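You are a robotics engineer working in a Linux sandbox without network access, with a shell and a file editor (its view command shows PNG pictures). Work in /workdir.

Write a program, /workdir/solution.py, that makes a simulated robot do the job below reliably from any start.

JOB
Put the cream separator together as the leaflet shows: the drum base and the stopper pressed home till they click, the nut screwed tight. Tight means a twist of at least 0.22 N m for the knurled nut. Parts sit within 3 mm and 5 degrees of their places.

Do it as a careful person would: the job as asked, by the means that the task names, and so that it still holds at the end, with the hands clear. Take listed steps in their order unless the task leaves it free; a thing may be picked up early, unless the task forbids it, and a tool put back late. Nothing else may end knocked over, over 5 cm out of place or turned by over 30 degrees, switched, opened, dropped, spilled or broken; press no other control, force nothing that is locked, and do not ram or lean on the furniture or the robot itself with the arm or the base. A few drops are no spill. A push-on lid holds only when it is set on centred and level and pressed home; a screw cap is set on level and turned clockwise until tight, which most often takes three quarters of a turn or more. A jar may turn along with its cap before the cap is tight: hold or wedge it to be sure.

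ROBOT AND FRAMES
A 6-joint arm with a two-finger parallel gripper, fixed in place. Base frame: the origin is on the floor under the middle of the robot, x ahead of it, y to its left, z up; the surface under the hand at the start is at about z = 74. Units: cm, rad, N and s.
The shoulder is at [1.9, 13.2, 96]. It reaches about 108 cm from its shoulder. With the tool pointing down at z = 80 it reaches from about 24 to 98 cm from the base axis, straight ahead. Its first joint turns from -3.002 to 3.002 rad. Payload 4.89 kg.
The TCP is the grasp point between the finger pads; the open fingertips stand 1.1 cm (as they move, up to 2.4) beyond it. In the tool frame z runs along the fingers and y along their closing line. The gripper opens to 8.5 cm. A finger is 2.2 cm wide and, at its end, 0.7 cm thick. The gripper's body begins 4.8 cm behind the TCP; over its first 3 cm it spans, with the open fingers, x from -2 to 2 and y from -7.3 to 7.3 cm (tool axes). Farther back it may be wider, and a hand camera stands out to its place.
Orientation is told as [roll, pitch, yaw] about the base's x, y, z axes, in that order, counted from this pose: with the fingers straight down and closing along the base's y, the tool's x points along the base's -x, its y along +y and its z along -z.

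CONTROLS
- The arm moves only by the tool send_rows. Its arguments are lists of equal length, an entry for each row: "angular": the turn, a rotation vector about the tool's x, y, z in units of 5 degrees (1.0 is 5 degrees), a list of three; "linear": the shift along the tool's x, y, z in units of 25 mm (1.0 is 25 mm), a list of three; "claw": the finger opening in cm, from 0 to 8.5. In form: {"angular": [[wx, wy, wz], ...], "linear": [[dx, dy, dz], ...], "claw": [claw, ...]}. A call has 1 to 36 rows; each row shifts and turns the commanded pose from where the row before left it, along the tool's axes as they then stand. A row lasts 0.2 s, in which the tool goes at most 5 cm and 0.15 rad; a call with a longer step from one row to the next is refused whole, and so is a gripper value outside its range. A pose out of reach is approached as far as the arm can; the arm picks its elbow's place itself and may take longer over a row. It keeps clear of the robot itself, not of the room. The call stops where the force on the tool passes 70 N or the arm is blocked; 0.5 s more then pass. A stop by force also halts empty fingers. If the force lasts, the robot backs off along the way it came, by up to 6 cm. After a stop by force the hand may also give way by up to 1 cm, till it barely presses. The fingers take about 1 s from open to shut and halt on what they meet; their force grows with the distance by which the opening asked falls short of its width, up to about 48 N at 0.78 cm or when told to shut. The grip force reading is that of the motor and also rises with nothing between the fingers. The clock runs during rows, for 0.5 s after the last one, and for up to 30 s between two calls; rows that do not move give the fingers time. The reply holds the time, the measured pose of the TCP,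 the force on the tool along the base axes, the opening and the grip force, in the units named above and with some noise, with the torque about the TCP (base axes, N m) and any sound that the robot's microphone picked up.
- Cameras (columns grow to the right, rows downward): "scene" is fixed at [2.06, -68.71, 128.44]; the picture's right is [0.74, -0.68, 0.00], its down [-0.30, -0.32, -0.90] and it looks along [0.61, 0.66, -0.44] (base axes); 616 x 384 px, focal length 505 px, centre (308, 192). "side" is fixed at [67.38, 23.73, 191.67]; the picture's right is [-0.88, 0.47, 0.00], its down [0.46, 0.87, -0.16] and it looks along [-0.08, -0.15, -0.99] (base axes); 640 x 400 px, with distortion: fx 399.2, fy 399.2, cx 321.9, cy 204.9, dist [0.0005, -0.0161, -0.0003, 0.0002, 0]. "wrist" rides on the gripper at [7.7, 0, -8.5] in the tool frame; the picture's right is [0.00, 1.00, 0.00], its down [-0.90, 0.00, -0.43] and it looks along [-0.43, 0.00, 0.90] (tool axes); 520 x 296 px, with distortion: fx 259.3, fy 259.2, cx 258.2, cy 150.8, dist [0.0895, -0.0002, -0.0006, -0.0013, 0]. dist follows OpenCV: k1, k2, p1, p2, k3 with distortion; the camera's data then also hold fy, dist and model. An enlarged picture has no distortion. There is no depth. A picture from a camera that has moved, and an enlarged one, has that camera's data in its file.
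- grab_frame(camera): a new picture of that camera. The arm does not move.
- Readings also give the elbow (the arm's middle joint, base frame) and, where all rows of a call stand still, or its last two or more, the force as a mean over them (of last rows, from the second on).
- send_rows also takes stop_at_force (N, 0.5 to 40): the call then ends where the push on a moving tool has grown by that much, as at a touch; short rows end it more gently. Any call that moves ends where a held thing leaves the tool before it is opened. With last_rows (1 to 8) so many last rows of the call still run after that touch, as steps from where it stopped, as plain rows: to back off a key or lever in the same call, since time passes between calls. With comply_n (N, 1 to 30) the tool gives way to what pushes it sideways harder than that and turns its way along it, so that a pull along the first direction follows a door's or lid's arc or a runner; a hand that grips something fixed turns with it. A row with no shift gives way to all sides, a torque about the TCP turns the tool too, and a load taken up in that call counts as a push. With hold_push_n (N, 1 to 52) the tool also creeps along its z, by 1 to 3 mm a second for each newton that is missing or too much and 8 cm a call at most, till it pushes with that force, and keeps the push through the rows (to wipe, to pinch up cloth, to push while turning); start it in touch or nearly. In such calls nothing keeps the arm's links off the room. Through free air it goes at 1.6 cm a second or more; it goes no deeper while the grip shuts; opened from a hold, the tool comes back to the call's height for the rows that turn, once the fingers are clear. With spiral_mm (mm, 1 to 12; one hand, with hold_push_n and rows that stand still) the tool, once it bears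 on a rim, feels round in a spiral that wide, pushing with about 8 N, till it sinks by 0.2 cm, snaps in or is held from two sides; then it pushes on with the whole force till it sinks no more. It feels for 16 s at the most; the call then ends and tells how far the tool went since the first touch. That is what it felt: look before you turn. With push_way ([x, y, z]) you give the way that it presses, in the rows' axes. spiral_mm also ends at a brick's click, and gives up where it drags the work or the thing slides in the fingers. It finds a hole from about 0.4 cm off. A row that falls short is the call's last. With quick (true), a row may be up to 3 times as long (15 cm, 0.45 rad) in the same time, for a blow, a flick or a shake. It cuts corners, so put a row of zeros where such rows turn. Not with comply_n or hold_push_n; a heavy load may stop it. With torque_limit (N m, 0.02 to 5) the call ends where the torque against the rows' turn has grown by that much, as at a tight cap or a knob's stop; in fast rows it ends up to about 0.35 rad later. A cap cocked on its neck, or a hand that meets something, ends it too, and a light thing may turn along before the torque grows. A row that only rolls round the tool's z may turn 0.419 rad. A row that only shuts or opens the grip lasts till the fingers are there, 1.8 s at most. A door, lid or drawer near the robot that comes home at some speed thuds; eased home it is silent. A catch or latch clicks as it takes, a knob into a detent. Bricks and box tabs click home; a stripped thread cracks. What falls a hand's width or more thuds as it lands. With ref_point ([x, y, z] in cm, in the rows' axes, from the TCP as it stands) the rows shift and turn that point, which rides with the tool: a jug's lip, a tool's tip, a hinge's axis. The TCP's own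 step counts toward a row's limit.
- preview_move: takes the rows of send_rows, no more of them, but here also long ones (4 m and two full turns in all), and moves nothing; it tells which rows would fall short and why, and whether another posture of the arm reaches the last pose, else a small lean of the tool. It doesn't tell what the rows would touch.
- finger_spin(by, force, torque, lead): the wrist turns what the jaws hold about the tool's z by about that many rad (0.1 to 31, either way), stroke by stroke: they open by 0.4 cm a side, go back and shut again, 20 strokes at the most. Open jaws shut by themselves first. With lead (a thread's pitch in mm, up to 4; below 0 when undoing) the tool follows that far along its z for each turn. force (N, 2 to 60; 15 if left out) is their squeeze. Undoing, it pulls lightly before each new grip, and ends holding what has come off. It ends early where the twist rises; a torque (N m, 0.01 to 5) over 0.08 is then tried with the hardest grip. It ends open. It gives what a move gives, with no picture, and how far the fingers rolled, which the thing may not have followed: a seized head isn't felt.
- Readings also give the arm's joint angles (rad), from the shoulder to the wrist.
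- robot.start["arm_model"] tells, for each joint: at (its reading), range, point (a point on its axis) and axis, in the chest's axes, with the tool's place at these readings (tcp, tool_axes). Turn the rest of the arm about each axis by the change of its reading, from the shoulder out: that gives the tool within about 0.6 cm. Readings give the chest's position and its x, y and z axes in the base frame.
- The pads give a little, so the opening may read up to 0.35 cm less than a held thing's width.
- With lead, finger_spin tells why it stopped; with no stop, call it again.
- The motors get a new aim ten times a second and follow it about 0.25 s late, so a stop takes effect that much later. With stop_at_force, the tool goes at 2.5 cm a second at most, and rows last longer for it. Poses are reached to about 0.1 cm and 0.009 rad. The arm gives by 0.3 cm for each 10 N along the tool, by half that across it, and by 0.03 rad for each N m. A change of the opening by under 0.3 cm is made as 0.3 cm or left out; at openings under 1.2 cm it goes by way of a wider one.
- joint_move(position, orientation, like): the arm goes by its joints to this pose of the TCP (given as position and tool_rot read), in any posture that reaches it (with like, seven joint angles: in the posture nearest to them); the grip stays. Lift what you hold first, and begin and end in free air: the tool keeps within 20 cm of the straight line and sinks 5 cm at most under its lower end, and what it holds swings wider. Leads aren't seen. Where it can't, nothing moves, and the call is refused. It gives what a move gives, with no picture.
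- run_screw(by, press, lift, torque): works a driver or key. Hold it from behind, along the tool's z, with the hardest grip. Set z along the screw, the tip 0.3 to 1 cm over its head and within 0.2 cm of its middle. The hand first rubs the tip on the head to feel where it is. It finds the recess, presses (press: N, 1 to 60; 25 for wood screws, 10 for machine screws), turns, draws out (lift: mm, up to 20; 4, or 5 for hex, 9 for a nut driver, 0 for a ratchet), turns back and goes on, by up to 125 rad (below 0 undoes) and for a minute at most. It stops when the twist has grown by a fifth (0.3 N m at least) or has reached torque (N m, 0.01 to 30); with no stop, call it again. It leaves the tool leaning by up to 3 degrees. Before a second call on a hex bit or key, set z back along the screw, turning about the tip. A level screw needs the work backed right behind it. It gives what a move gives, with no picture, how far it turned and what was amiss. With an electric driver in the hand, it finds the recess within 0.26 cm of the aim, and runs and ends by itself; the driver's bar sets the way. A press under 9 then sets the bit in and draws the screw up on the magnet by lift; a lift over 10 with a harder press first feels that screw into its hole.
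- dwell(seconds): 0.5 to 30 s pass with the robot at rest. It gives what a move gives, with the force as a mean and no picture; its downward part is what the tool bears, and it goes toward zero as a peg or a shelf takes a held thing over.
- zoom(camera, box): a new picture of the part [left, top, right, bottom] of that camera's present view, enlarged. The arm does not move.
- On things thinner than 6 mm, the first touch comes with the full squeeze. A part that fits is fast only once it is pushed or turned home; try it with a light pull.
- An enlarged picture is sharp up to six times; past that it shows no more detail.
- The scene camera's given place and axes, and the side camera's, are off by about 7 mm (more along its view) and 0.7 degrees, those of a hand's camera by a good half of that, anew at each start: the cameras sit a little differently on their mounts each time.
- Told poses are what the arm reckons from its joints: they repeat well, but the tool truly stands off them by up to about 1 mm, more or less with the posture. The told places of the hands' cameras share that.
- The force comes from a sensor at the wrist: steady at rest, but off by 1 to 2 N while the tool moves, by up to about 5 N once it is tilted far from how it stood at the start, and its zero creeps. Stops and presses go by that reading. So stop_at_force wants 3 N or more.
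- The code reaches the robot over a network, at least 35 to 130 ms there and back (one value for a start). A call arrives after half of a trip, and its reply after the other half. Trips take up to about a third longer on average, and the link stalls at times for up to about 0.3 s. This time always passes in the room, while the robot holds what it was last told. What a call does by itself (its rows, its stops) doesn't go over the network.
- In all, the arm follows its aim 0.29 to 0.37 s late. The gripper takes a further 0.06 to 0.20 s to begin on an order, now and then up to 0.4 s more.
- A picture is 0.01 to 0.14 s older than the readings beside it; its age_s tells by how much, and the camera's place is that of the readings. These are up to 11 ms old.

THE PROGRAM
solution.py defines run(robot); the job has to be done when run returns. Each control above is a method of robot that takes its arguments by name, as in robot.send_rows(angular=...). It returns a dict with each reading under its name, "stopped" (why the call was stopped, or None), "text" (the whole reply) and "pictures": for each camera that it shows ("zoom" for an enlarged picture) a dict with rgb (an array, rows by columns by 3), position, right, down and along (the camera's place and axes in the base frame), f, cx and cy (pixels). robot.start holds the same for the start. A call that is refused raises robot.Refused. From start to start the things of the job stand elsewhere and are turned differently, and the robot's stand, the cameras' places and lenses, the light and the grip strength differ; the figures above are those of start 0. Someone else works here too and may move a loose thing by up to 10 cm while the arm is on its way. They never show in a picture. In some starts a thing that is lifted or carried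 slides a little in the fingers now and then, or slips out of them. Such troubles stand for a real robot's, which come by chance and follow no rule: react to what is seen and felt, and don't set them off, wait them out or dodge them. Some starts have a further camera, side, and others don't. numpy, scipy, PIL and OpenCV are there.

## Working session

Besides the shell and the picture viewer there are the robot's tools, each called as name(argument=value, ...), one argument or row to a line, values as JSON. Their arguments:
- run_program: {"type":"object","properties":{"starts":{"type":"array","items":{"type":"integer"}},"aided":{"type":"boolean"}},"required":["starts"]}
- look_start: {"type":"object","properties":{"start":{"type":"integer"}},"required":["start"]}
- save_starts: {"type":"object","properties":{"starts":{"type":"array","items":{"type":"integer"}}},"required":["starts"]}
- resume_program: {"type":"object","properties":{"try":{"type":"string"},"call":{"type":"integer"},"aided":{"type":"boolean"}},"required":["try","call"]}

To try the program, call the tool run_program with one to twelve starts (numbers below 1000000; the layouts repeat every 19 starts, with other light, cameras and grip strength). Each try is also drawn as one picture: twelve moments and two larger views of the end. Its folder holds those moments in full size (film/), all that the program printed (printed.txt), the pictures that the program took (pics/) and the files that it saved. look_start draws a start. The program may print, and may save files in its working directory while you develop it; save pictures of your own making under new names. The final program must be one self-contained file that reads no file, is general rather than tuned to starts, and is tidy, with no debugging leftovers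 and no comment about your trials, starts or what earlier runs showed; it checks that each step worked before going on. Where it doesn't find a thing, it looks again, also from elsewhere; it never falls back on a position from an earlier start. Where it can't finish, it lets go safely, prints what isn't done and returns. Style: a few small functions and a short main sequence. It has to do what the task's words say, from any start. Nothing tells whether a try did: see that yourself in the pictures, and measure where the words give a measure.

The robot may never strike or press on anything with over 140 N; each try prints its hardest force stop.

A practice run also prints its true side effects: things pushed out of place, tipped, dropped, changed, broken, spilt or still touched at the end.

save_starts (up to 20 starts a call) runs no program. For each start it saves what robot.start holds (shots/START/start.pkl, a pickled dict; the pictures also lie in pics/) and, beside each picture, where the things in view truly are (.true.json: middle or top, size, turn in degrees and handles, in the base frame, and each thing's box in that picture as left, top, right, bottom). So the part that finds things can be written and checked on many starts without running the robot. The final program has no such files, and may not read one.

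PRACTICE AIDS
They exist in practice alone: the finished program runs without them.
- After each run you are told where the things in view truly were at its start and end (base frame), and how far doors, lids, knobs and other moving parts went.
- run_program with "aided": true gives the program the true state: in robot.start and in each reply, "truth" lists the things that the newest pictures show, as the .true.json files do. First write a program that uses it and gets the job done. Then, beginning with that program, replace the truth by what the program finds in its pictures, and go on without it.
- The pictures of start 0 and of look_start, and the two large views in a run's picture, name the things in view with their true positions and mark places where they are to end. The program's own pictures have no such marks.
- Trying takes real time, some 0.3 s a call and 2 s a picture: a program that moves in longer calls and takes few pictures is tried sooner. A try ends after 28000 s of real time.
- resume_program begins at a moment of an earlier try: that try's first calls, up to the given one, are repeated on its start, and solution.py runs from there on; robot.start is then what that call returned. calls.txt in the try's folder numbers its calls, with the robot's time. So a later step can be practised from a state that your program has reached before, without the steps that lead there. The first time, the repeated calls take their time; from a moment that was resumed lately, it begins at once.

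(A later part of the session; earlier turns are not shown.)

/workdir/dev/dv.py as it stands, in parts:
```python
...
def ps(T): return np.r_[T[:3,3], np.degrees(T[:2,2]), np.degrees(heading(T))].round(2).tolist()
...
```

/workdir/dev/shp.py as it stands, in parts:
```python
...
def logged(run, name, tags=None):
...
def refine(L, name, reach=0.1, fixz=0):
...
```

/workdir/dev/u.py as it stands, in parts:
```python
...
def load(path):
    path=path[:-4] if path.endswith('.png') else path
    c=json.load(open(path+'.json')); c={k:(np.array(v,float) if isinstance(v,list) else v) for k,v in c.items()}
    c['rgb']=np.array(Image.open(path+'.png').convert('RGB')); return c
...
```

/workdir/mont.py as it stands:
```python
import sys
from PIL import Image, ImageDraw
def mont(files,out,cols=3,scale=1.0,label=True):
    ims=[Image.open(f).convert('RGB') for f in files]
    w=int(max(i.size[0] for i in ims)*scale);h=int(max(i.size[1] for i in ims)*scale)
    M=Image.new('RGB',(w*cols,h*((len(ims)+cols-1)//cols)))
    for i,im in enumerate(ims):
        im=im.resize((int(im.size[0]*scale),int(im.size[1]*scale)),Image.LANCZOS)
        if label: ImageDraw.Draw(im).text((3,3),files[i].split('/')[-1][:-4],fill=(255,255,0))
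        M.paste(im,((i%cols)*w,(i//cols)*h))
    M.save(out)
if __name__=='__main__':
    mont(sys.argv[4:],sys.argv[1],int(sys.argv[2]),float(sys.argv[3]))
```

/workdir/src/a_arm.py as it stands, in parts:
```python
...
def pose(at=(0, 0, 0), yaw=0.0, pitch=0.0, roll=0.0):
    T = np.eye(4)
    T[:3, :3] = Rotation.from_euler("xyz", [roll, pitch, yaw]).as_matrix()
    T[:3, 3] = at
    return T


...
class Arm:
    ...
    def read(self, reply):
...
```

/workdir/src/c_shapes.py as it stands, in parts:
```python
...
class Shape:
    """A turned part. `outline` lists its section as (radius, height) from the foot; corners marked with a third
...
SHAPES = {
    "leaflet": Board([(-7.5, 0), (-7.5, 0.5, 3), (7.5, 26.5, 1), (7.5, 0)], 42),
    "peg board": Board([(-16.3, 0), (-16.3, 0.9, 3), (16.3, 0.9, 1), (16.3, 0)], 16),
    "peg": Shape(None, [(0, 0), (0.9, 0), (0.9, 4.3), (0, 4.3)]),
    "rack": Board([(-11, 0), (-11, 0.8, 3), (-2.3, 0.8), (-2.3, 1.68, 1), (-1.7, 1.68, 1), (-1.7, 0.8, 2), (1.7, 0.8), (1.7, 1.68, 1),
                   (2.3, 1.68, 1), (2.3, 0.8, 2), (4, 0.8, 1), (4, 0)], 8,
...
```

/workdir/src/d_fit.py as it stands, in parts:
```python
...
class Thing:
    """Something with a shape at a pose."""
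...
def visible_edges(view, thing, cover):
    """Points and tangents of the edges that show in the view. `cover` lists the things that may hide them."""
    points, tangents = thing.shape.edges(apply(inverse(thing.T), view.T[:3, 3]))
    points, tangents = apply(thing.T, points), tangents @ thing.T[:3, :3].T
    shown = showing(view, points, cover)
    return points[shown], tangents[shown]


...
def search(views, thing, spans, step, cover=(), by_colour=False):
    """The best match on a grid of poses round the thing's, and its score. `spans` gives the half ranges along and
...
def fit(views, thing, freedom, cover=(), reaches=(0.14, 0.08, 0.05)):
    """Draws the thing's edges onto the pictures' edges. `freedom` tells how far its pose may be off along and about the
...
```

View /workdir/pics/a.png

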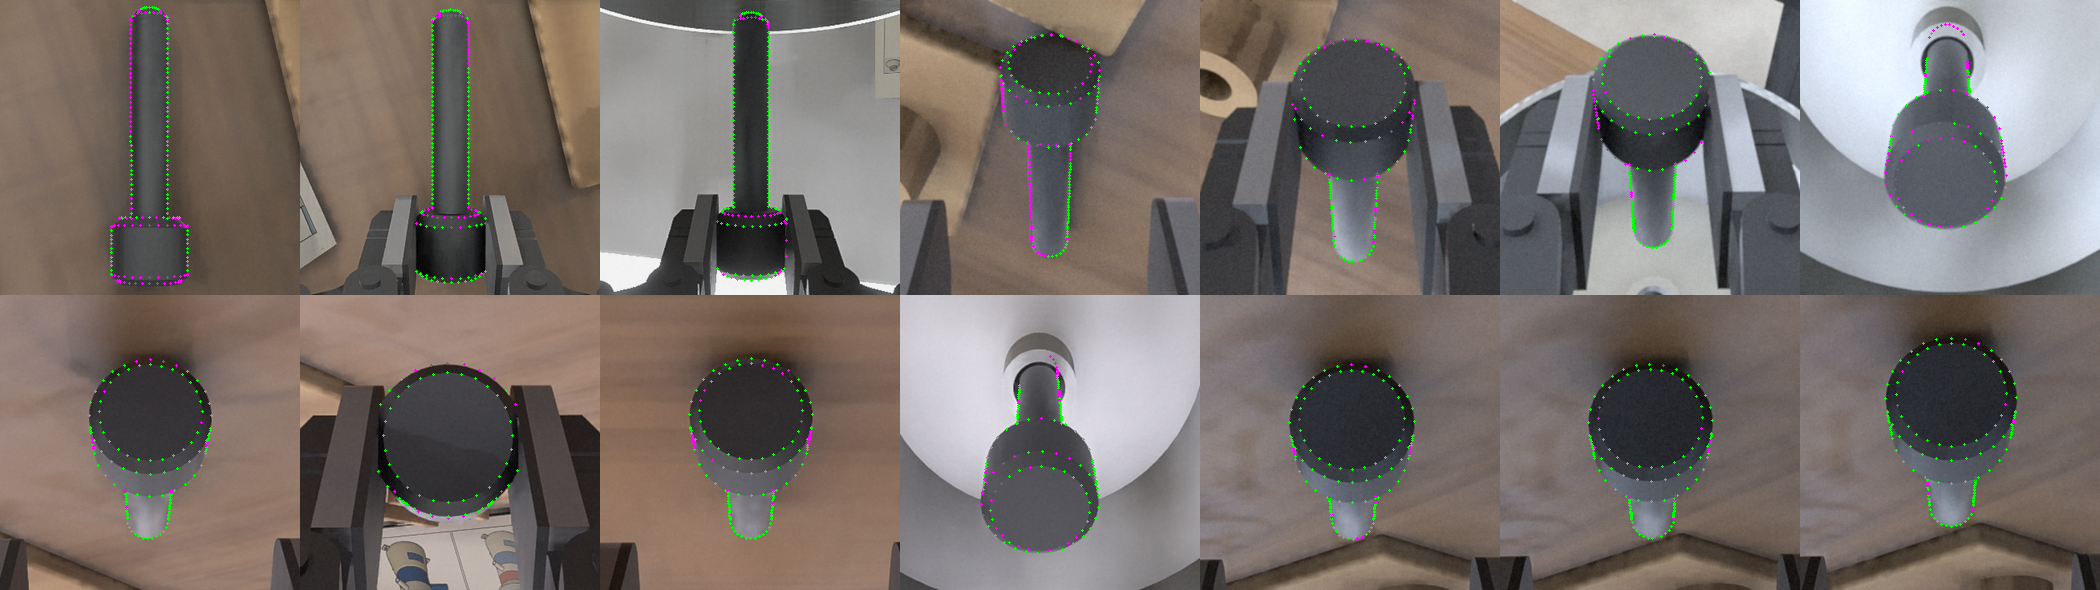

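```bash
cd /workdir && python3 - <<'E'
import json,glob,collections
d=collections.defaultdict(list)
for f in glob.glob('shots/*/pics/*.true.json'):
    for t in json.load(open(f))['things']: d[t['name']].append((f,t))
for n,l in d.items(): print(n,len(l),{k:v for k,v in l[0][1].items() if k in('size','foot_top_z')})
E
for r in runs/025_start*; do echo $r; grep -v "cone disc" $r/printed.txt | cut -c1-200 | grep -B3 -A6 "hood is not\|doesn't sit right\|chamber is not where" | head -60; done
```

```text
sealing ring 117 {'size': [6.8, 6.8, 0.4], 'foot_top_z': [75.7, 76.0]}
cone disc 819 {'size': [5.8, 5.5, 2.0], 'foot_top_z': [76.1, 78.1]}
top disc 117 {'size': [5.8, 5.5, 2.8], 'foot_top_z': [76.1, 78.9]}
drum hood 117 {'size': [6.8, 6.8, 6.0], 'foot_top_z': [74.0, 80.0]}
skim milk spout 117 {'size': [16.8, 10.8, 5.8], 'foot_top_z': [74.0, 79.8]}
cream spout 117 {'size': [15.3, 10.8, 4.2], 'foot_top_z': [74.0, 78.2]}
float chamber 117 {'size': [10.8, 10.8, 3.8], 'foot_top_z': [74.0, 77.8]}
yellow float 117 {'size': [4.8, 4.8, 1.6], 'foot_top_z': [74.0, 75.6]}
milk bowl 117 {'size': [16.0, 16.0, 7.0], 'foot_top_z': [74.0, 81.0]}
drum base 117 {'size': [7.6, 7.6, 7.9], 'foot_top_z': [74.0, 81.9]}
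runs/025_start1
   lowered 0.23 [t737 F[0.6, -0.1, 0.0] w0.58 stopped in row 13: the force on the tool changed by as much as was ask ]
#72 inspect cream spout 0.63 d [-0.02, -0.06, 0.06] rot [0.1, 0.2, 0.4]
#73 sight float chamber 0.38 d [-0.01, 0.01, -0.05] rot [-0.0, 0.0, -0.0]
Going over it again, as the float chamber is not where it was.
   trouble [t751 F[0.7, -0.7, -0.8] w1.66  ]
#74 sight float chamber 0.64 d [0.02, -0.03, -0.14] rot [-0.0, 0.0, 0.0]
#75 hold float chamber 0.90 d [-0.04, -0.0, -0.16] rot [-0.0, -0.1, 0.0]
#76 hold float chamber 0.84 d [0.04, -0.01, 0.02] rot [-0.2, 0.0, 0.0]
   lowered 0.29 [t782 F[-0.3, 0.0, 4.7] w0.35  ]
#78 inspect float chamber 0.79 d [0.09, 0.01, 0.05] rot [-0.0, -0.2, -0.0]
runs/025_start2
   pressed 0.48 [t494 F[0.6, 0.7, 2.7] w3.55 stopped in row 6: it sank and bears again, or is held from two sides;  ['the tool went since the first touch: [-0.13, 0.09, -0.03]']]
   on 0.48 [t495 F[0.5, 0.4, 2.2] w3.55 stopped in row 3: the force on the tool changed by as much as was aske ]
#55 inspect hood 0.78 d [-0.02, -0.11, 0.34] rot [-1.5, -0.3, -0.0]
The hood is not in its place yet.
#56 sight hood 0.77 d [-0.0, -0.01, 0.02] rot [0.0, 0.0, -0.0]
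#57 hold hood 0.83 d [-0.07, 0.02, 0.07] rot [0.2, 0.2, -0.0]
#58 hold hood 0.83 d [0.0, -0.0, -0.01] rot [-0.0, 0.1, -0.0]
   lowered 0.59 [t523 F[0.4, 0.6, 1.9] w3.55 stopped in row 19: the force on the tool changed by as much as was ask ]
   pressed 0.47 [t524 F[-2.1, 1.8, 12.4] w3.55  ]
   on 0.49 [t525 F[0.2, 0.3, 1.9] w3.55 stopped in row 2: the force on the tool changed by as much as was aske ]
runs/025_start3
#61 sight skim milk spout 0.49 d [-0.02, 0.03, 0.0] rot [-0.0, 0.0, -0.1]
#62 hold skim milk spout 0.23 d [0.2, 0.2, 0.12] rot [-0.3, 0.1, -0.3]
#63 hold skim milk spout 0.25 d [1.01, -0.17, -0.32] rot [-3.0, -8.0, -0.2]
Going over it again, as the skim milk spout doesn't sit right in the fingers.
   trouble [t723 F[-0.5, 0.6, -1.7] w0.60  ]
#64 sight skim milk spout 0.75 d [-0.02, 0.01, 0.16] rot [-0.0, -0.0, -0.2]
#65 hold skim milk spout 0.32 d [-0.21, 0.1, 0.08] rot [-0.5, 0.2, -1.4]
#66 hold skim milk spout 0.39 d [-0.21, 0.1, 0.07] rot [-0.5, 0.3, -1.6]
Going over it again, as the skim milk spout doesn't sit right in the fingers.
   trouble [t757 F[-0.6, 0.7, -1.9] w0.52  ]
#67 sight skim milk spout 0.47 d [-0.01, -0.0, -0.01] rot [-0.0, 0.0, -0.2]
#68 hold skim milk spout 0.15 d [-0.31, 0.05, 0.33] rot [-0.7, 0.5, -0.8]
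#69 hold skim milk spout 0.35 d [-0.3, 0.07, 0.34] rot [-0.1, 0.4, -1.9]
Going over it again, as the skim milk spout doesn't sit right in the fingers.
   trouble [t788 F[-0.8, 0.5, -2.0] w0.52  ]
#70 sight skim milk spout 0.50 d [-0.02, 0.02, 0.04] rot [0.0, 0.0, -0.4]
#71 hold skim milk spout 0.62 d [-0.33, -0.12, 0.2] rot [-0.7, -0.1, -1.3]
#72 hold skim milk spout 0.70 d [-0.02, 0.07, 0.04] rot [0.5, 0.2, 0.7]
   lowered 0.27 [t830 F[-0.1, 0.4, 0.6] w0.60 stopped in row 23: the force on the tool changed by as much as was ask ]
#74 inspect skim milk spout 0.64 d [0.07, 0.07, 0.04] rot [-0.1, -0.2, 1.0]
--
   lowered 0.22 [t864 F[0.0, -0.4, 0.2] w0.56 stopped in row 13: the force on the tool changed by as much as was ask ]
#79 inspect cream spout 0.82 d [-0.02, 0.02, 0.06] rot [0.1, -0.1, 0.0]
#80 sight float chamber 0.36 d [-0.14, -0.13, -0.0] rot [-0.0, 0.0, 0.0]
Going over it again, as the float chamber is not where it was.
   trouble [t878 F[-0.1, 0.4, -0.2] w1.68  ]
#81 sight float chamber 0.68 d [-0.02, 0.02, -0.19] rot [-0.0, 0.0, -0.0]
#82 hold float chamber 0.92 d [-0.05, -0.09, -0.07] rot [0.0, -0.0, 0.0]
#83 hold float chamber 0.89 d [0.05, 0.02, -0.09] rot [-0.0, -0.1, -0.0]
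   lowered 0.19 [t907 F[-0.3, 0.1, 0.5] w0.43 stopped in row 8: the force on the tool changed by as much as was aske ]
#85 inspect float chamber 0.86 d [0.01, -0.01, 0.01] rot [-0.1, -0.3, 0.0]
```

```bash
cd /workdir && for r in runs/025_start*; do echo $r; sed -n '/sight hood/,/inspect nut/p' $r/printed.txt | sed 's/stopped in row [0-9]*: //; s/the force on the tool changed by as much as was.*\]/touch]/' | cut -c1-190; done; for r in runs/025_start*; do echo $r; grep "inspect.*\(disc\|ring\|base\)" $r/printed.txt | cut -d' ' -f3- ; done
```

```text
runs/025_start1
#53 sight hood 0.81 d [0.0, -0.03, -0.01] rot [-0.0, 0.0, -0.0]
#54 hold hood 0.86 d [0.03, 0.02, -0.05] rot [0.1, 0.1, -0.0]
#55 hold hood 0.86 d [-0.02, 0.01, -0.02] rot [0.1, -0.0, 0.0]
   lowered 0.28 [t488 F[0.6, 0.4, 0.5] w3.52 touch]
#57 inspect hood 0.69 d [0.04, 0.02, 0.05] rot [-0.1, 0.2, 0.0]
#58 sight nut 0.77 d [0.04, 0.03, 0.01] rot [0.0, 0.0, 0.0]
#59 hold nut 0.80 d [-0.04, 0.05, 0.14] rot [0.3, 0.5, 0.0]
#60 hold nut 0.74 d [0.0, -0.01, -0.05] rot [0.6, -0.4, -0.0]
   nut on 0.90 [t516 F[-0.3, 0.3, 0.9] w3.36 touch]
   spun 0.47 [t583 F[0.2, -0.2, 0.0] w5.06  ['fingers rolled: 19.024', 'strokes: 7']]
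   spun 0.16 [t648 F[0.2, 0.2, -0.2] w4.99  ['fingers rolled: 15.708', 'strokes: 6']]
   spun 0.19 [t672 F[0.3, -0.2, -0.4] w4.99 the twist at the wrist rose to the torque asked for ['fingers rolled: 0.681', 'strokes: 2']]
#62 inspect nut 0.74 d [0.02, -0.02, 0.03] rot [0.1, -0.7, -0.0]
runs/025_start2
#51 sight hood 0.83 d [-0.04, 0.01, 0.02] rot [-0.0, 0.0, 0.0]
#52 hold hood 0.85 d [-0.1, 0.04, -0.02] rot [0.0, 0.1, -0.0]
#53 hold hood 0.88 d [0.0, 0.01, -0.04] rot [-0.0, -0.0, -0.0]
   lowered 0.59 [t484 F[0.7, 0.5, 0.2] w3.55 touch]
   pressed 0.41 [t486 F[-0.5, 1.3, 9.9] w3.55  ]
   on 0.49 [t487 F[0.6, 0.4, 3.2] w3.55 touch]
   pressed 0.48 [t494 F[0.6, 0.7, 2.7] w3.55 it sank and bears again, or is held from two sides;  ['the tool went since the first touch: [-0.13, 0.09, -0.03]']]
   on 0.48 [t495 F[0.5, 0.4, 2.2] w3.55 touch]
#55 inspect hood 0.78 d [-0.02, -0.11, 0.34] rot [-1.5, -0.3, -0.0]
The hood is not in its place yet.
#56 sight hood 0.77 d [-0.0, -0.01, 0.02] rot [0.0, 0.0, -0.0]
#57 hold hood 0.83 d [-0.07, 0.02, 0.07] rot [0.2, 0.2, -0.0]
#58 hold hood 0.83 d [0.0, -0.0, -0.01] rot [-0.0, 0.1, -0.0]
   lowered 0.59 [t523 F[0.4, 0.6, 1.9] w3.55 touch]
   pressed 0.47 [t524 F[-2.1, 1.8, 12.4] w3.55  ]
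   on 0.49 [t525 F[0.2, 0.3, 1.9] w3.55 touch]
   pressed 0.10 [t540 F[0.1, -1.0, 0.8] w3.49 it sank and bears again, or is held from two sides;  ['the tool went since the first touch: [0.13, 0.23, -0.36]']]
#60 inspect hood 0.83 d [0.03, 0.05, 0.08] rot [-0.1, 0.0, 0.0]
#61 sight nut 0.87 d [-0.03, 0.05, 0.01] rot [0.0, -0.0, -0.0]
#62 hold nut 0.76 d [-0.02, 0.03, 0.05] rot [0.2, -0.3, -0.0]
#63 hold nut 0.72 d [0.01, -0.02, 0.0] rot [0.1, 0.1, -0.0]
   nut on 0.88 [t569 F[0.2, 0.1, 0.2] w3.32 touch]
   spun 0.53 [t637 F[1.6, 0.1, -0.2] w5.00  ['fingers rolled: 19.897', 'strokes: 7']]
   spun 0.42 [t703 F[0.5, 0.0, 0.1] w4.88  ['fingers rolled: 15.708', 'strokes: 6']]
   spun 0.43 [t725 F[0.4, -0.7, 0.3] w4.88 the twist at the wrist rose to the torque asked for ['fingers rolled: 0.0', 'strokes: 2']]
#65 inspect nut 0.77 d [0.0, 0.01, 0.05] rot [0.1, -0.4, 0.0]
runs/025_start3
#51 sight hood 0.86 d [0.0, -0.03, 0.02] rot [-0.0, 0.0, 0.0]
#52 hold hood 0.91 d [0.01, 0.02, -0.03] rot [0.1, 0.1, -0.0]
#53 hold hood 0.93 d [0.01, -0.0, 0.04] rot [0.0, -0.0, -0.0]
   lowered 0.68 [t499 F[-0.6, 0.3, 0.2] w3.51 touch]
   pressed 0.65 [t501 F[-1.1, -0.2, 11.6] w3.51  ]
   on 0.60 [t502 F[-0.3, 0.1, 0.1] w3.49 touch]
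   pressed 0.22 [t514 F[-1.2, 0.2, 0.6] w3.49 it sank and bears again, or is held from two sides;  ['the tool went since the first touch: [0.12, 0.01, -0.38]']]
#55 inspect hood 0.82 d [0.03, 0.02, 0.06] rot [0.0, 0.1, 0.0]
#56 sight nut 0.71 d [-0.02, 0.0, 0.01] rot [0.0, -0.0, 0.0]
#57 hold nut 0.82 d [0.02, -0.07, 0.14] rot [-0.2, 0.0, -0.0]
#58 hold nut 0.71 d [-0.06, 0.0, -0.01] rot [0.5, 0.1, -0.0]
   nut on 0.94 [t542 F[0.9, -0.3, 0.0] w3.32 touch]
   spun 0.56 [t611 F[-0.6, -0.1, -0.8] w5.00  ['fingers rolled: 19.722', 'strokes: 7']]
   spun 0.39 [t678 F[-0.9, 0.3, 0.1] w5.00  ['fingers rolled: 15.708', 'strokes: 6']]
   spun 0.42 [t702 F[-0.4, -0.5, -0.3] w4.91 the twist at the wrist rose to the torque asked for ['fingers rolled: 0.297', 'strokes: 2']]
#60 inspect nut 0.77 d [0.01, -0.01, 0.04] rot [0.1, 0.6, 0.0]
runs/025_start1
drum base 0.76 d [0.01, -0.03, 0.13] rot [0.1, 0.1, -0.0]
sealing ring 0.59 d [-0.14, 0.02, 0.05] rot [0.6, 0.2, 0.0]
cone disc 0.60 d [-0.0, 0.03, 0.09] rot [0.5, -0.4, -0.0]
cone disc 0.65 d [0.03, 0.04, 0.1] rot [-0.4, -0.8, 0.0]
cone disc 0.74 d [0.02, 0.04, 0.13] rot [0.1, -1.2, -0.0]
cone disc 0.79 d [0.0, 0.02, 0.12] rot [0.6, 0.8, -0.0]
cone disc 0.65 d [0.01, 0.01, 0.09] rot [0.7, 1.5, 0.0]
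cone disc 0.64 d [0.02, 0.02, 0.07] rot [0.1, 0.7, -0.0]
cone disc 0.65 d [0.05, 0.02, -0.01] rot [0.1, -0.3, 0.0]
top disc 0.54 d [0.03, 0.01, 0.06] rot [0.5, 0.8, 0.0]
top disc 0.56 d [0.03, 0.01, 0.06] rot [0.5, 0.8, 0.0]
runs/025_start2
drum base 0.83 d [0.0, 0.01, 0.08] rot [-0.0, 0.0, 0.0]
sealing ring 0.70 d [-0.15, 0.0, 0.03] rot [0.2, 0.2, 0.0]
cone disc 0.64 d [0.02, -0.0, 0.11] rot [0.6, -2.4, 0.0]
cone disc 0.62 d [-0.01, -0.03, 0.15] rot [0.7, -1.8, 0.0]
cone disc 0.72 d [-0.02, -0.02, 0.09] rot [0.4, -0.9, -0.0]
cone disc 0.77 d [-0.01, -0.03, 0.11] rot [-0.3, -1.0, -0.0]
cone disc 0.67 d [-0.06, -0.02, 0.07] rot [0.0, -0.2, 0.0]
cone disc 0.78 d [-0.07, -0.02, 0.1] rot [0.6, 1.3, 0.0]
cone disc 0.75 d [-0.06, 0.0, 0.03] rot [0.3, 0.2, -0.0]
top disc 0.56 d [-0.04, -0.01, 0.07] rot [0.5, 1.5, 0.0]
runs/025_start3
drum base 0.83 d [-0.0, 0.01, 0.04] rot [0.1, 0.0, 0.0]
sealing ring 0.65 d [0.12, -0.0, 0.07] rot [0.1, 0.1, -0.0]
cone disc 0.77 d [-0.04, 0.03, 0.12] rot [0.2, 3.0, 0.0]
cone disc 0.64 d [-0.0, 0.05, 0.1] rot [0.7, 2.2, -0.0]
cone disc 0.74 d [0.02, 0.02, 0.18] rot [1.4, 1.7, 0.0]
cone disc 0.74 d [0.05, 0.03, 0.11] rot [1.3, 0.2, -0.0]
cone disc 0.83 d [0.04, 0.05, 0.13] rot [1.7, 0.9, 0.0]
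cone disc 0.81 d [0.06, 0.02, 0.12] rot [1.3, -0.1, -0.0]
cone disc 0.78 d [0.06, 0.01, 0.07] rot [1.8, 0.4, -0.0]
top disc 0.73 d [0.04, 0.0, 0.07] rot [1.2, 0.7, -0.0]
```

```bash
cd /workdir && grep -h "^corr" runs/025*/printed.txt; c=runs/025_start3; python3 mont.py pics/a.png 3 1 $c/d061.jpg $c/d062.jpg $c/d065.jpg $c/d072.jpg $c/d073.jpg $c/d074.jpg $c/d078.jpg $c/d079.jpg $c/d080.jpg
```

```text
corr [0.086, -0.1129, -0.0982, -0.0033, 0.0087, 0.0044] housing [53.99, 5.03, 74.02, -0.0, 0.04, -0.19] loose 18 t 103.2
corr [-0.1223, 0.1023, 0.3918, 0.0023, 0.0046, 0.0015] housing [54.06, -9.97, 74.01, 0.0, 0.01, 0.02] loose 18 t 105.5
corr [0.0617, -0.4237, -0.5654, -0.0057, -0.0045, 0.0105] housing [59.0, -4.93, 74.0, 0.03, 0.03, -0.13] loose 18 t 105.8
```

View /workdir/pics/a.png

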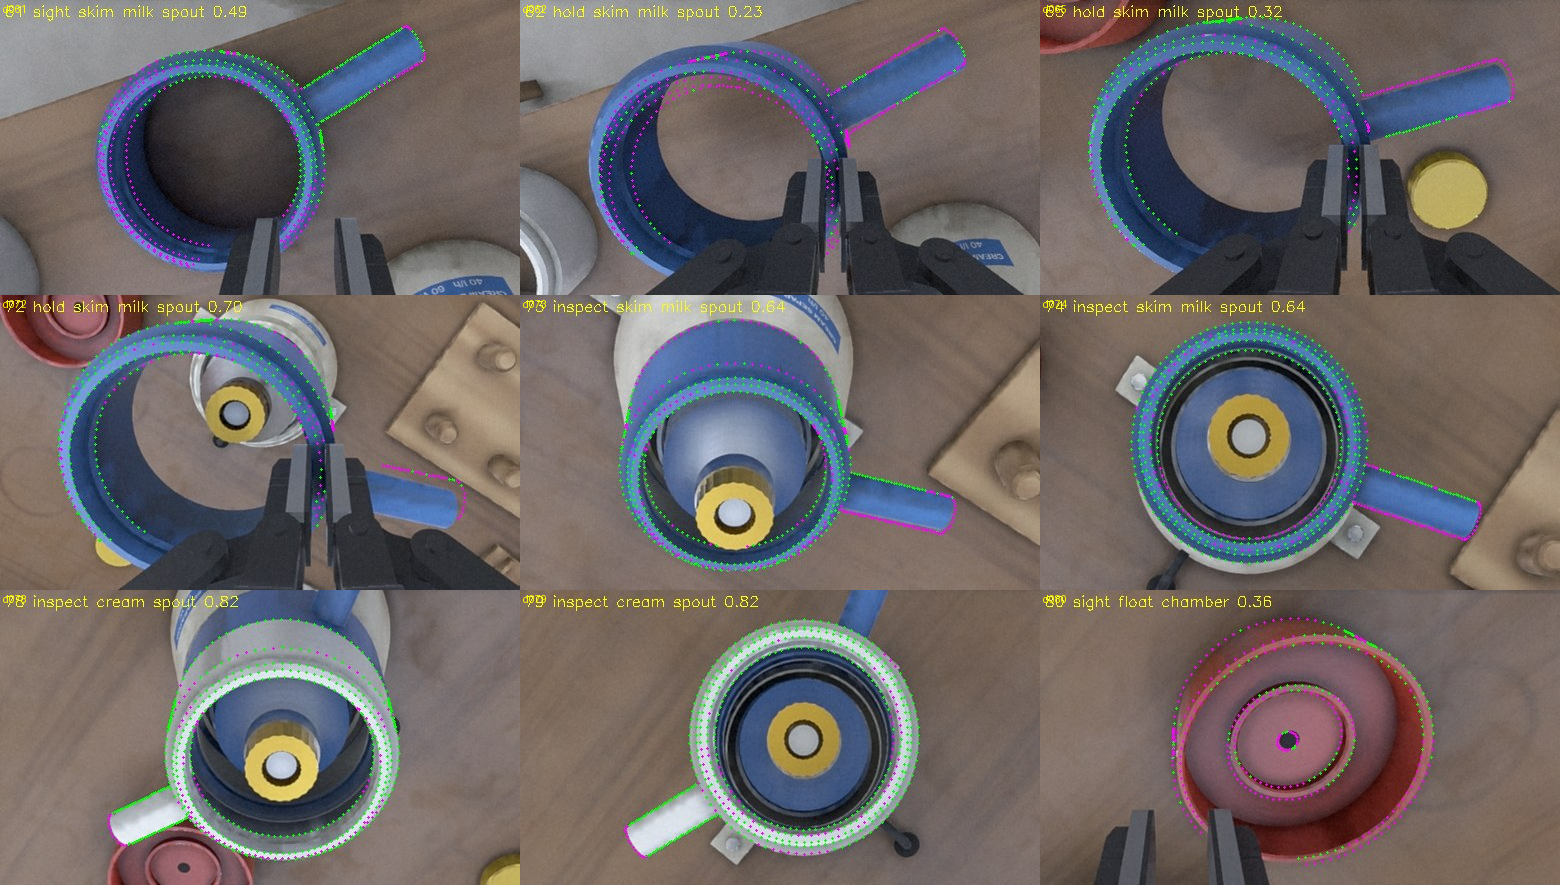

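```bash
cd /workdir && cat > dev/x4.py <<'E'
exec(open('dev/shp.py').read())
RUNS=('024_start0','025_start1','025_start2','025_start3')
for name in sys.argv[1:]:
    L=[e for r in RUNS for e in logged(r,name) if e.share>.6][::3 if name=='cone disc' else 1]
    print(name,len(L),{t:np.mean([e.share for e in L if e.tag==t]).round(2) for t in ('sight','hold','inspect')})
    refine(L,name,reach=.07,fixz=int(np.argmax(SHAPES[name].circles[:,1])))
E
python3 dev/x4.py "cone disc" "top disc" hood nut "drum base" "sealing ring" & python3 dev/x4.py "skim milk spout" "cream spout" "float chamber" float "milk bowl" > /tmp/o2; wait; cat /tmp/o2
```

```text
cone disc 38 {'sight': np.float64(0.71), 'hold': np.float64(0.77), 'inspect': np.float64(0.72)}
  [2.87 0.05] -> [2.873 0.073] sd [0.003 0.011] n 2363 found 0.94 good 0.74
  [1.4 2. ] -> [1.401 2.   ] sd [0.003 0.   ] n 1249 found 0.99 good 0.89
  [0.95 2.  ] -> [0.954 2.015] sd [0.003 0.009] n 1072 found 1.00 good 0.82
top disc 14 {'sight': np.float64(0.77), 'hold': np.float64(0.74), 'inspect': np.float64(0.7)}
  [2.87 0.05] -> [2.881 0.047] sd [0.006 0.02 ] n 718 found 0.97 good 0.82
  [1.4  1.92] -> [1.405 1.923] sd [0.011 0.032] n 221 found 0.67 good 0.56
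  [1.4  2.79] -> [1.393 2.79 ] sd [0.006 0.   ] n 435 found 0.92 good 0.79
  [0.95 2.79] -> [0.951 2.786] sd [0.005 0.013] n 399 found 0.98 good 0.91
hood 22 {'sight': np.float64(0.83), 'hold': np.float64(0.87), 'inspect': np.float64(0.79)}
  [3.39 2.79] -> [3.396 2.769] sd [0.003 0.016] n 1358 found 0.97 good 0.85
  [1.8 4.9] -> [1.8   4.896] sd [0.007 0.025] n 427 found 1.00 good 0.91
  [1.8 6. ] -> [1.802 6.   ] sd [0.003 0.   ] n 926 found 1.00 good 0.96
  [0.95 6.  ] -> [0.956 5.997] sd [0.004 0.011] n 651 found 0.99 good 0.85
nut 16 {'sight': np.float64(0.79), 'hold': np.float64(0.77), 'inspect': np.float64(0.76)}
  [1.68 0.  ] -> [ 1.683 -0.009] sd [0.01  0.037] n 274 found 1.00 good 0.84
  [1.68 1.24] -> [1.676 1.24 ] sd [0.005 0.   ] n 636 found 1.00 good 0.81
  [0.91 1.24] -> [0.913 1.237] sd [0.004 0.015] n 560 found 1.00 good 0.96
drum base 16 {'sight': np.float64(0.82), 'hold': np.float64(0.77), 'inspect': np.float64(0.8)}
  [3.79 1.58] -> [3.797 1.578] sd [0.004 0.023] n 1272 found 0.99 good 0.93
  [3.59 1.58] -> [3.586 1.572] sd [0.004 0.024] n 1196 found 0.85 good 0.77
  [3.48 0.57] -> [3.475 0.6  ] sd [0.008 0.039] n 798 found 0.90 good 0.77
  [2.59 0.76] -> [2.591 0.768] sd [0.005 0.028] n 847 found 0.99 good 0.83
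  [1.25 2.44] -> [1.249 2.445] sd [0.006 0.034] n 398 found 0.95 good 0.71
  [0.69 7.88] -> [0.695 7.88 ] sd [0.004 0.   ] n 560 found 0.97 good 0.85
sealing ring 15 {'sight': np.float64(0.81), 'hold': np.float64(0.89), 'inspect': np.float64(0.69)}
  [2.94 0.  ] -> [2.94  0.021] sd [0.007 0.029] n 649 found 1.00 good 0.93
  [3.39 0.  ] -> [3.401 0.099] sd [0.008 0.077] n 293 found 0.93 good 0.45
  [3.39 0.35] -> [3.39 0.35] sd [0.006 0.   ] n 795 found 0.97 good 0.86
  [2.94 0.35] -> [2.934 0.355] sd [0.006 0.024] n 718 found 0.98 good 0.75
skim milk spout 17 {'sight': np.float64(0.75), 'hold': np.float64(0.76), 'inspect': np.float64(0.68)}
  [5.39 0.  ] -> [5.396 0.007] sd [0.009 0.038] n 517 found 0.96 good 0.71
  [5.39 4.97] -> [5.387 4.966] sd [0.003 0.01 ] n 1240 found 0.95 good 0.71
  [4.99 5.57] -> [4.992 5.566] sd [0.003 0.008] n 1462 found 0.96 good 0.70
  [4.78 5.76] -> [4.786 5.76 ] sd [0.003 0.   ] n 1491 found 0.90 good 0.66
  [4.47 5.76] -> [4.471 5.755] sd [0.003 0.007] n 1406 found 0.99 good 0.85
  [4.26 4.57] -> [4.262 4.568] sd [0.005 0.011] n 1034 found 0.97 good 0.69
cream spout 16 {'sight': np.float64(0.8), 'hold': np.float64(0.81), 'inspect': np.float64(0.77)}
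  [5.39 0.  ] -> [5.391 0.011] sd [0.008 0.041] n 519 found 1.00 good 0.93
  [5.39 3.39] -> [5.389 3.388] sd [0.003 0.012] n 1318 found 0.93 good 0.73
  [4.99 3.99] -> [4.988 3.987] sd [0.003 0.01 ] n 1480 found 0.92 good 0.72
  [4.78 4.18] -> [4.784 4.18 ] sd [0.003 0.   ] n 1505 found 0.78 good 0.53
  [4.47 4.18] -> [4.465 4.178] sd [0.003 0.009] n 1431 found 0.96 good 0.74
  [4.26 2.99] -> [4.259 2.989] sd [0.005 0.013] n 1089 found 0.99 good 0.74
float chamber 16 {'sight': np.float64(0.76), 'hold': np.float64(0.9), 'inspect': np.float64(0.86)}
  [5.39 0.  ] -> [5.386 0.02 ] sd [0.009 0.044] n 500 found 0.99 good 0.74
  [5.38 3.79] -> [5.387 3.79 ] sd [0.004 0.   ] n 1443 found 0.99 good 0.81
  [5.05 3.68] -> [5.054 3.682] sd [0.004 0.008] n 1432 found 0.96 good 0.75
  [2.9  1.88] -> [2.902 1.886] sd [0.003 0.01 ] n 1072 found 1.00 good 0.93
  [2.5  1.33] -> [2.5   1.357] sd [0.005 0.014] n 931 found 0.94 good 0.64
  [0.48 1.31] -> [0.48 1.32] sd [0.004 0.013] n 560 found 1.00 good 0.97
float 16 {'sight': np.float64(0.76), 'hold': np.float64(0.84), 'inspect': np.float64(0.79)}
  [2.4  0.12] -> [2.4   0.118] sd [0.009 0.037] n 345 found 1.00 good 0.87
  [2.39 1.42] -> [2.394 1.407] sd [0.004 0.013] n 916 found 0.99 good 0.87
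  [2.24 1.57] -> [2.243 1.57 ] sd [0.004 0.   ] n 880 found 0.98 good 0.85
milk bowl 16 {'sight': np.float64(0.93), 'hold': np.float64(0.92), 'inspect': np.float64(0.91)}
  [7.97 6.99] -> [7.992 6.99 ] sd [0.004 0.   ] n 1149 found 0.98 good 0.54
  [7.61 6.98] -> [7.619 6.98 ] sd [0.004 0.01 ] n 1178 found 1.00 good 0.77
  [7.61 4.  ] -> [7.623 4.022] sd [0.007 0.017] n 914 found 1.00 good 0.73
  [5.18 1.2 ] -> [5.186 1.202] sd [0.004 0.014] n 1797 found 0.99 good 0.82
  [1.09 2.81] -> [1.1   2.808] sd [0.005 0.015] n 560 found 1.00 good 0.76
  [0.75 2.82] -> [0.746 2.822] sd [0.005 0.015] n 560 found 0.97 good 0.67
```

```bash
cd /workdir && cat > dev/x5.py <<'E'
exec(open('dev/shp.py').read())
RUNS=('024_start0','025_start1','025_start2','025_start3')
name=sys.argv[1]; base=SHAPES[name]
import copy
def mk(bore,length,outlet,slope):
    s=copy.copy(base); s.annex=(Shape(base.colour, [(0, 0), (bore, 0, 2), (bore, length, 1), (0, length)]), pose((5.4, 0, outlet), 0, np.radians(slope))); return s
L=[e for r in RUNS for e in logged(r,name) if e.share>.55 and not (r[:3]=='024' and 'skim' in name)]
L=[e for e in L if sum(len(visible_edges(v,e.thing.pipe,[e.thing]+e.cover)[0]) for v in e.views)>60]
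p=np.array([.9,6,3.3,96] if 'skim' in name else [.9,4.5,1.78,96])
def score(p,keep=False):
    sh=mk(*p); out=[]
    for e in L:
        th=Thing(name,e.thing.T,sh)
        if keep: th=search(e.views,th,(0,0,0,0,0,.1),.08,e.cover)[0]
        th,s=fit(e.views,th,(.1,.1,.1,.02,.02,.1),e.cover); out.append(fit(e.views,th.pipe,(0,)*6,[th]+e.cover,(.05,))[1])
        if keep: e.thing=th
    if keep: print(p.round(3),np.mean(out).round(3),np.round(out,2),flush=True)
    return np.mean(out)
best=score(p,True)
for step in (1,1,.5,.5):
    for i,d in enumerate((.04,.1,.2,2)):
        for s in (1,-1):
            while True:
                q=p.copy(); q[i]+=s*d*step; v=score(q)
                if v>best+1e-4: best,p=v,q
                else: break
    best=score(p,True)
for e in L: print(e.run,e.tag,ps(e.thing.T)) if e.tag=='inspect' else 0
E
python3 dev/x5.py "skim milk spout" & python3 dev/x5.py "cream spout" > /tmp/o2; wait; cat /tmp/o2
```

```text
[ 0.9  6.   3.3 96. ] 0.739 [0.59 0.74 0.69 0.82 0.86]
[ 0.9  5.9  3.3 96. ] 0.799 [0.61 0.77 0.77 0.98 0.86]
[ 0.9  5.9  3.3 96. ] 0.799 [0.61 0.77 0.77 0.98 0.86]
[ 0.9   5.95  3.4  96.  ] 0.831 [0.6  0.96 0.81 0.86 0.92]
[ 0.9  5.9  3.4 96. ] 0.833 [0.59 0.95 0.8  0.97 0.87]
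025_start1 inspect [53.98, 4.98, 81.99, 0.16, 0.46, 109.98]
025_start2 inspect [54.15, -10.08, 81.94, -0.15, 0.2, 108.12]
025_start3 inspect [59.08, -4.87, 81.86, -0.18, 0.2, 107.04]
[ 0.9   4.5   1.78 96.  ] 0.777 [0.81 0.79 0.75 0.75 0.79]
[ 0.9   4.4   1.78 96.  ] 0.92 [0.96 0.92 0.82 0.93 0.97]
[ 0.9   4.4   1.78 96.  ] 0.919 [0.96 0.92 0.81 0.93 0.97]
[ 0.92  4.4   1.78 97.  ] 0.941 [0.96 0.92 0.91 0.93 0.99]
[ 0.92  4.45  1.78 97.  ] 0.952 [0.99 0.9  0.95 0.94 0.99]
024_start0 inspect [54.07, 5.01, 86.95, -0.15, -0.17, -110.08]
025_start1 inspect [53.96, 4.98, 86.92, 0.22, 0.05, -109.77]
025_start2 inspect [54.12, -10.05, 86.89, -0.06, 0.12, -111.09]
025_start3 inspect [58.99, -4.91, 86.91, -0.01, -0.03, -110.05]
```

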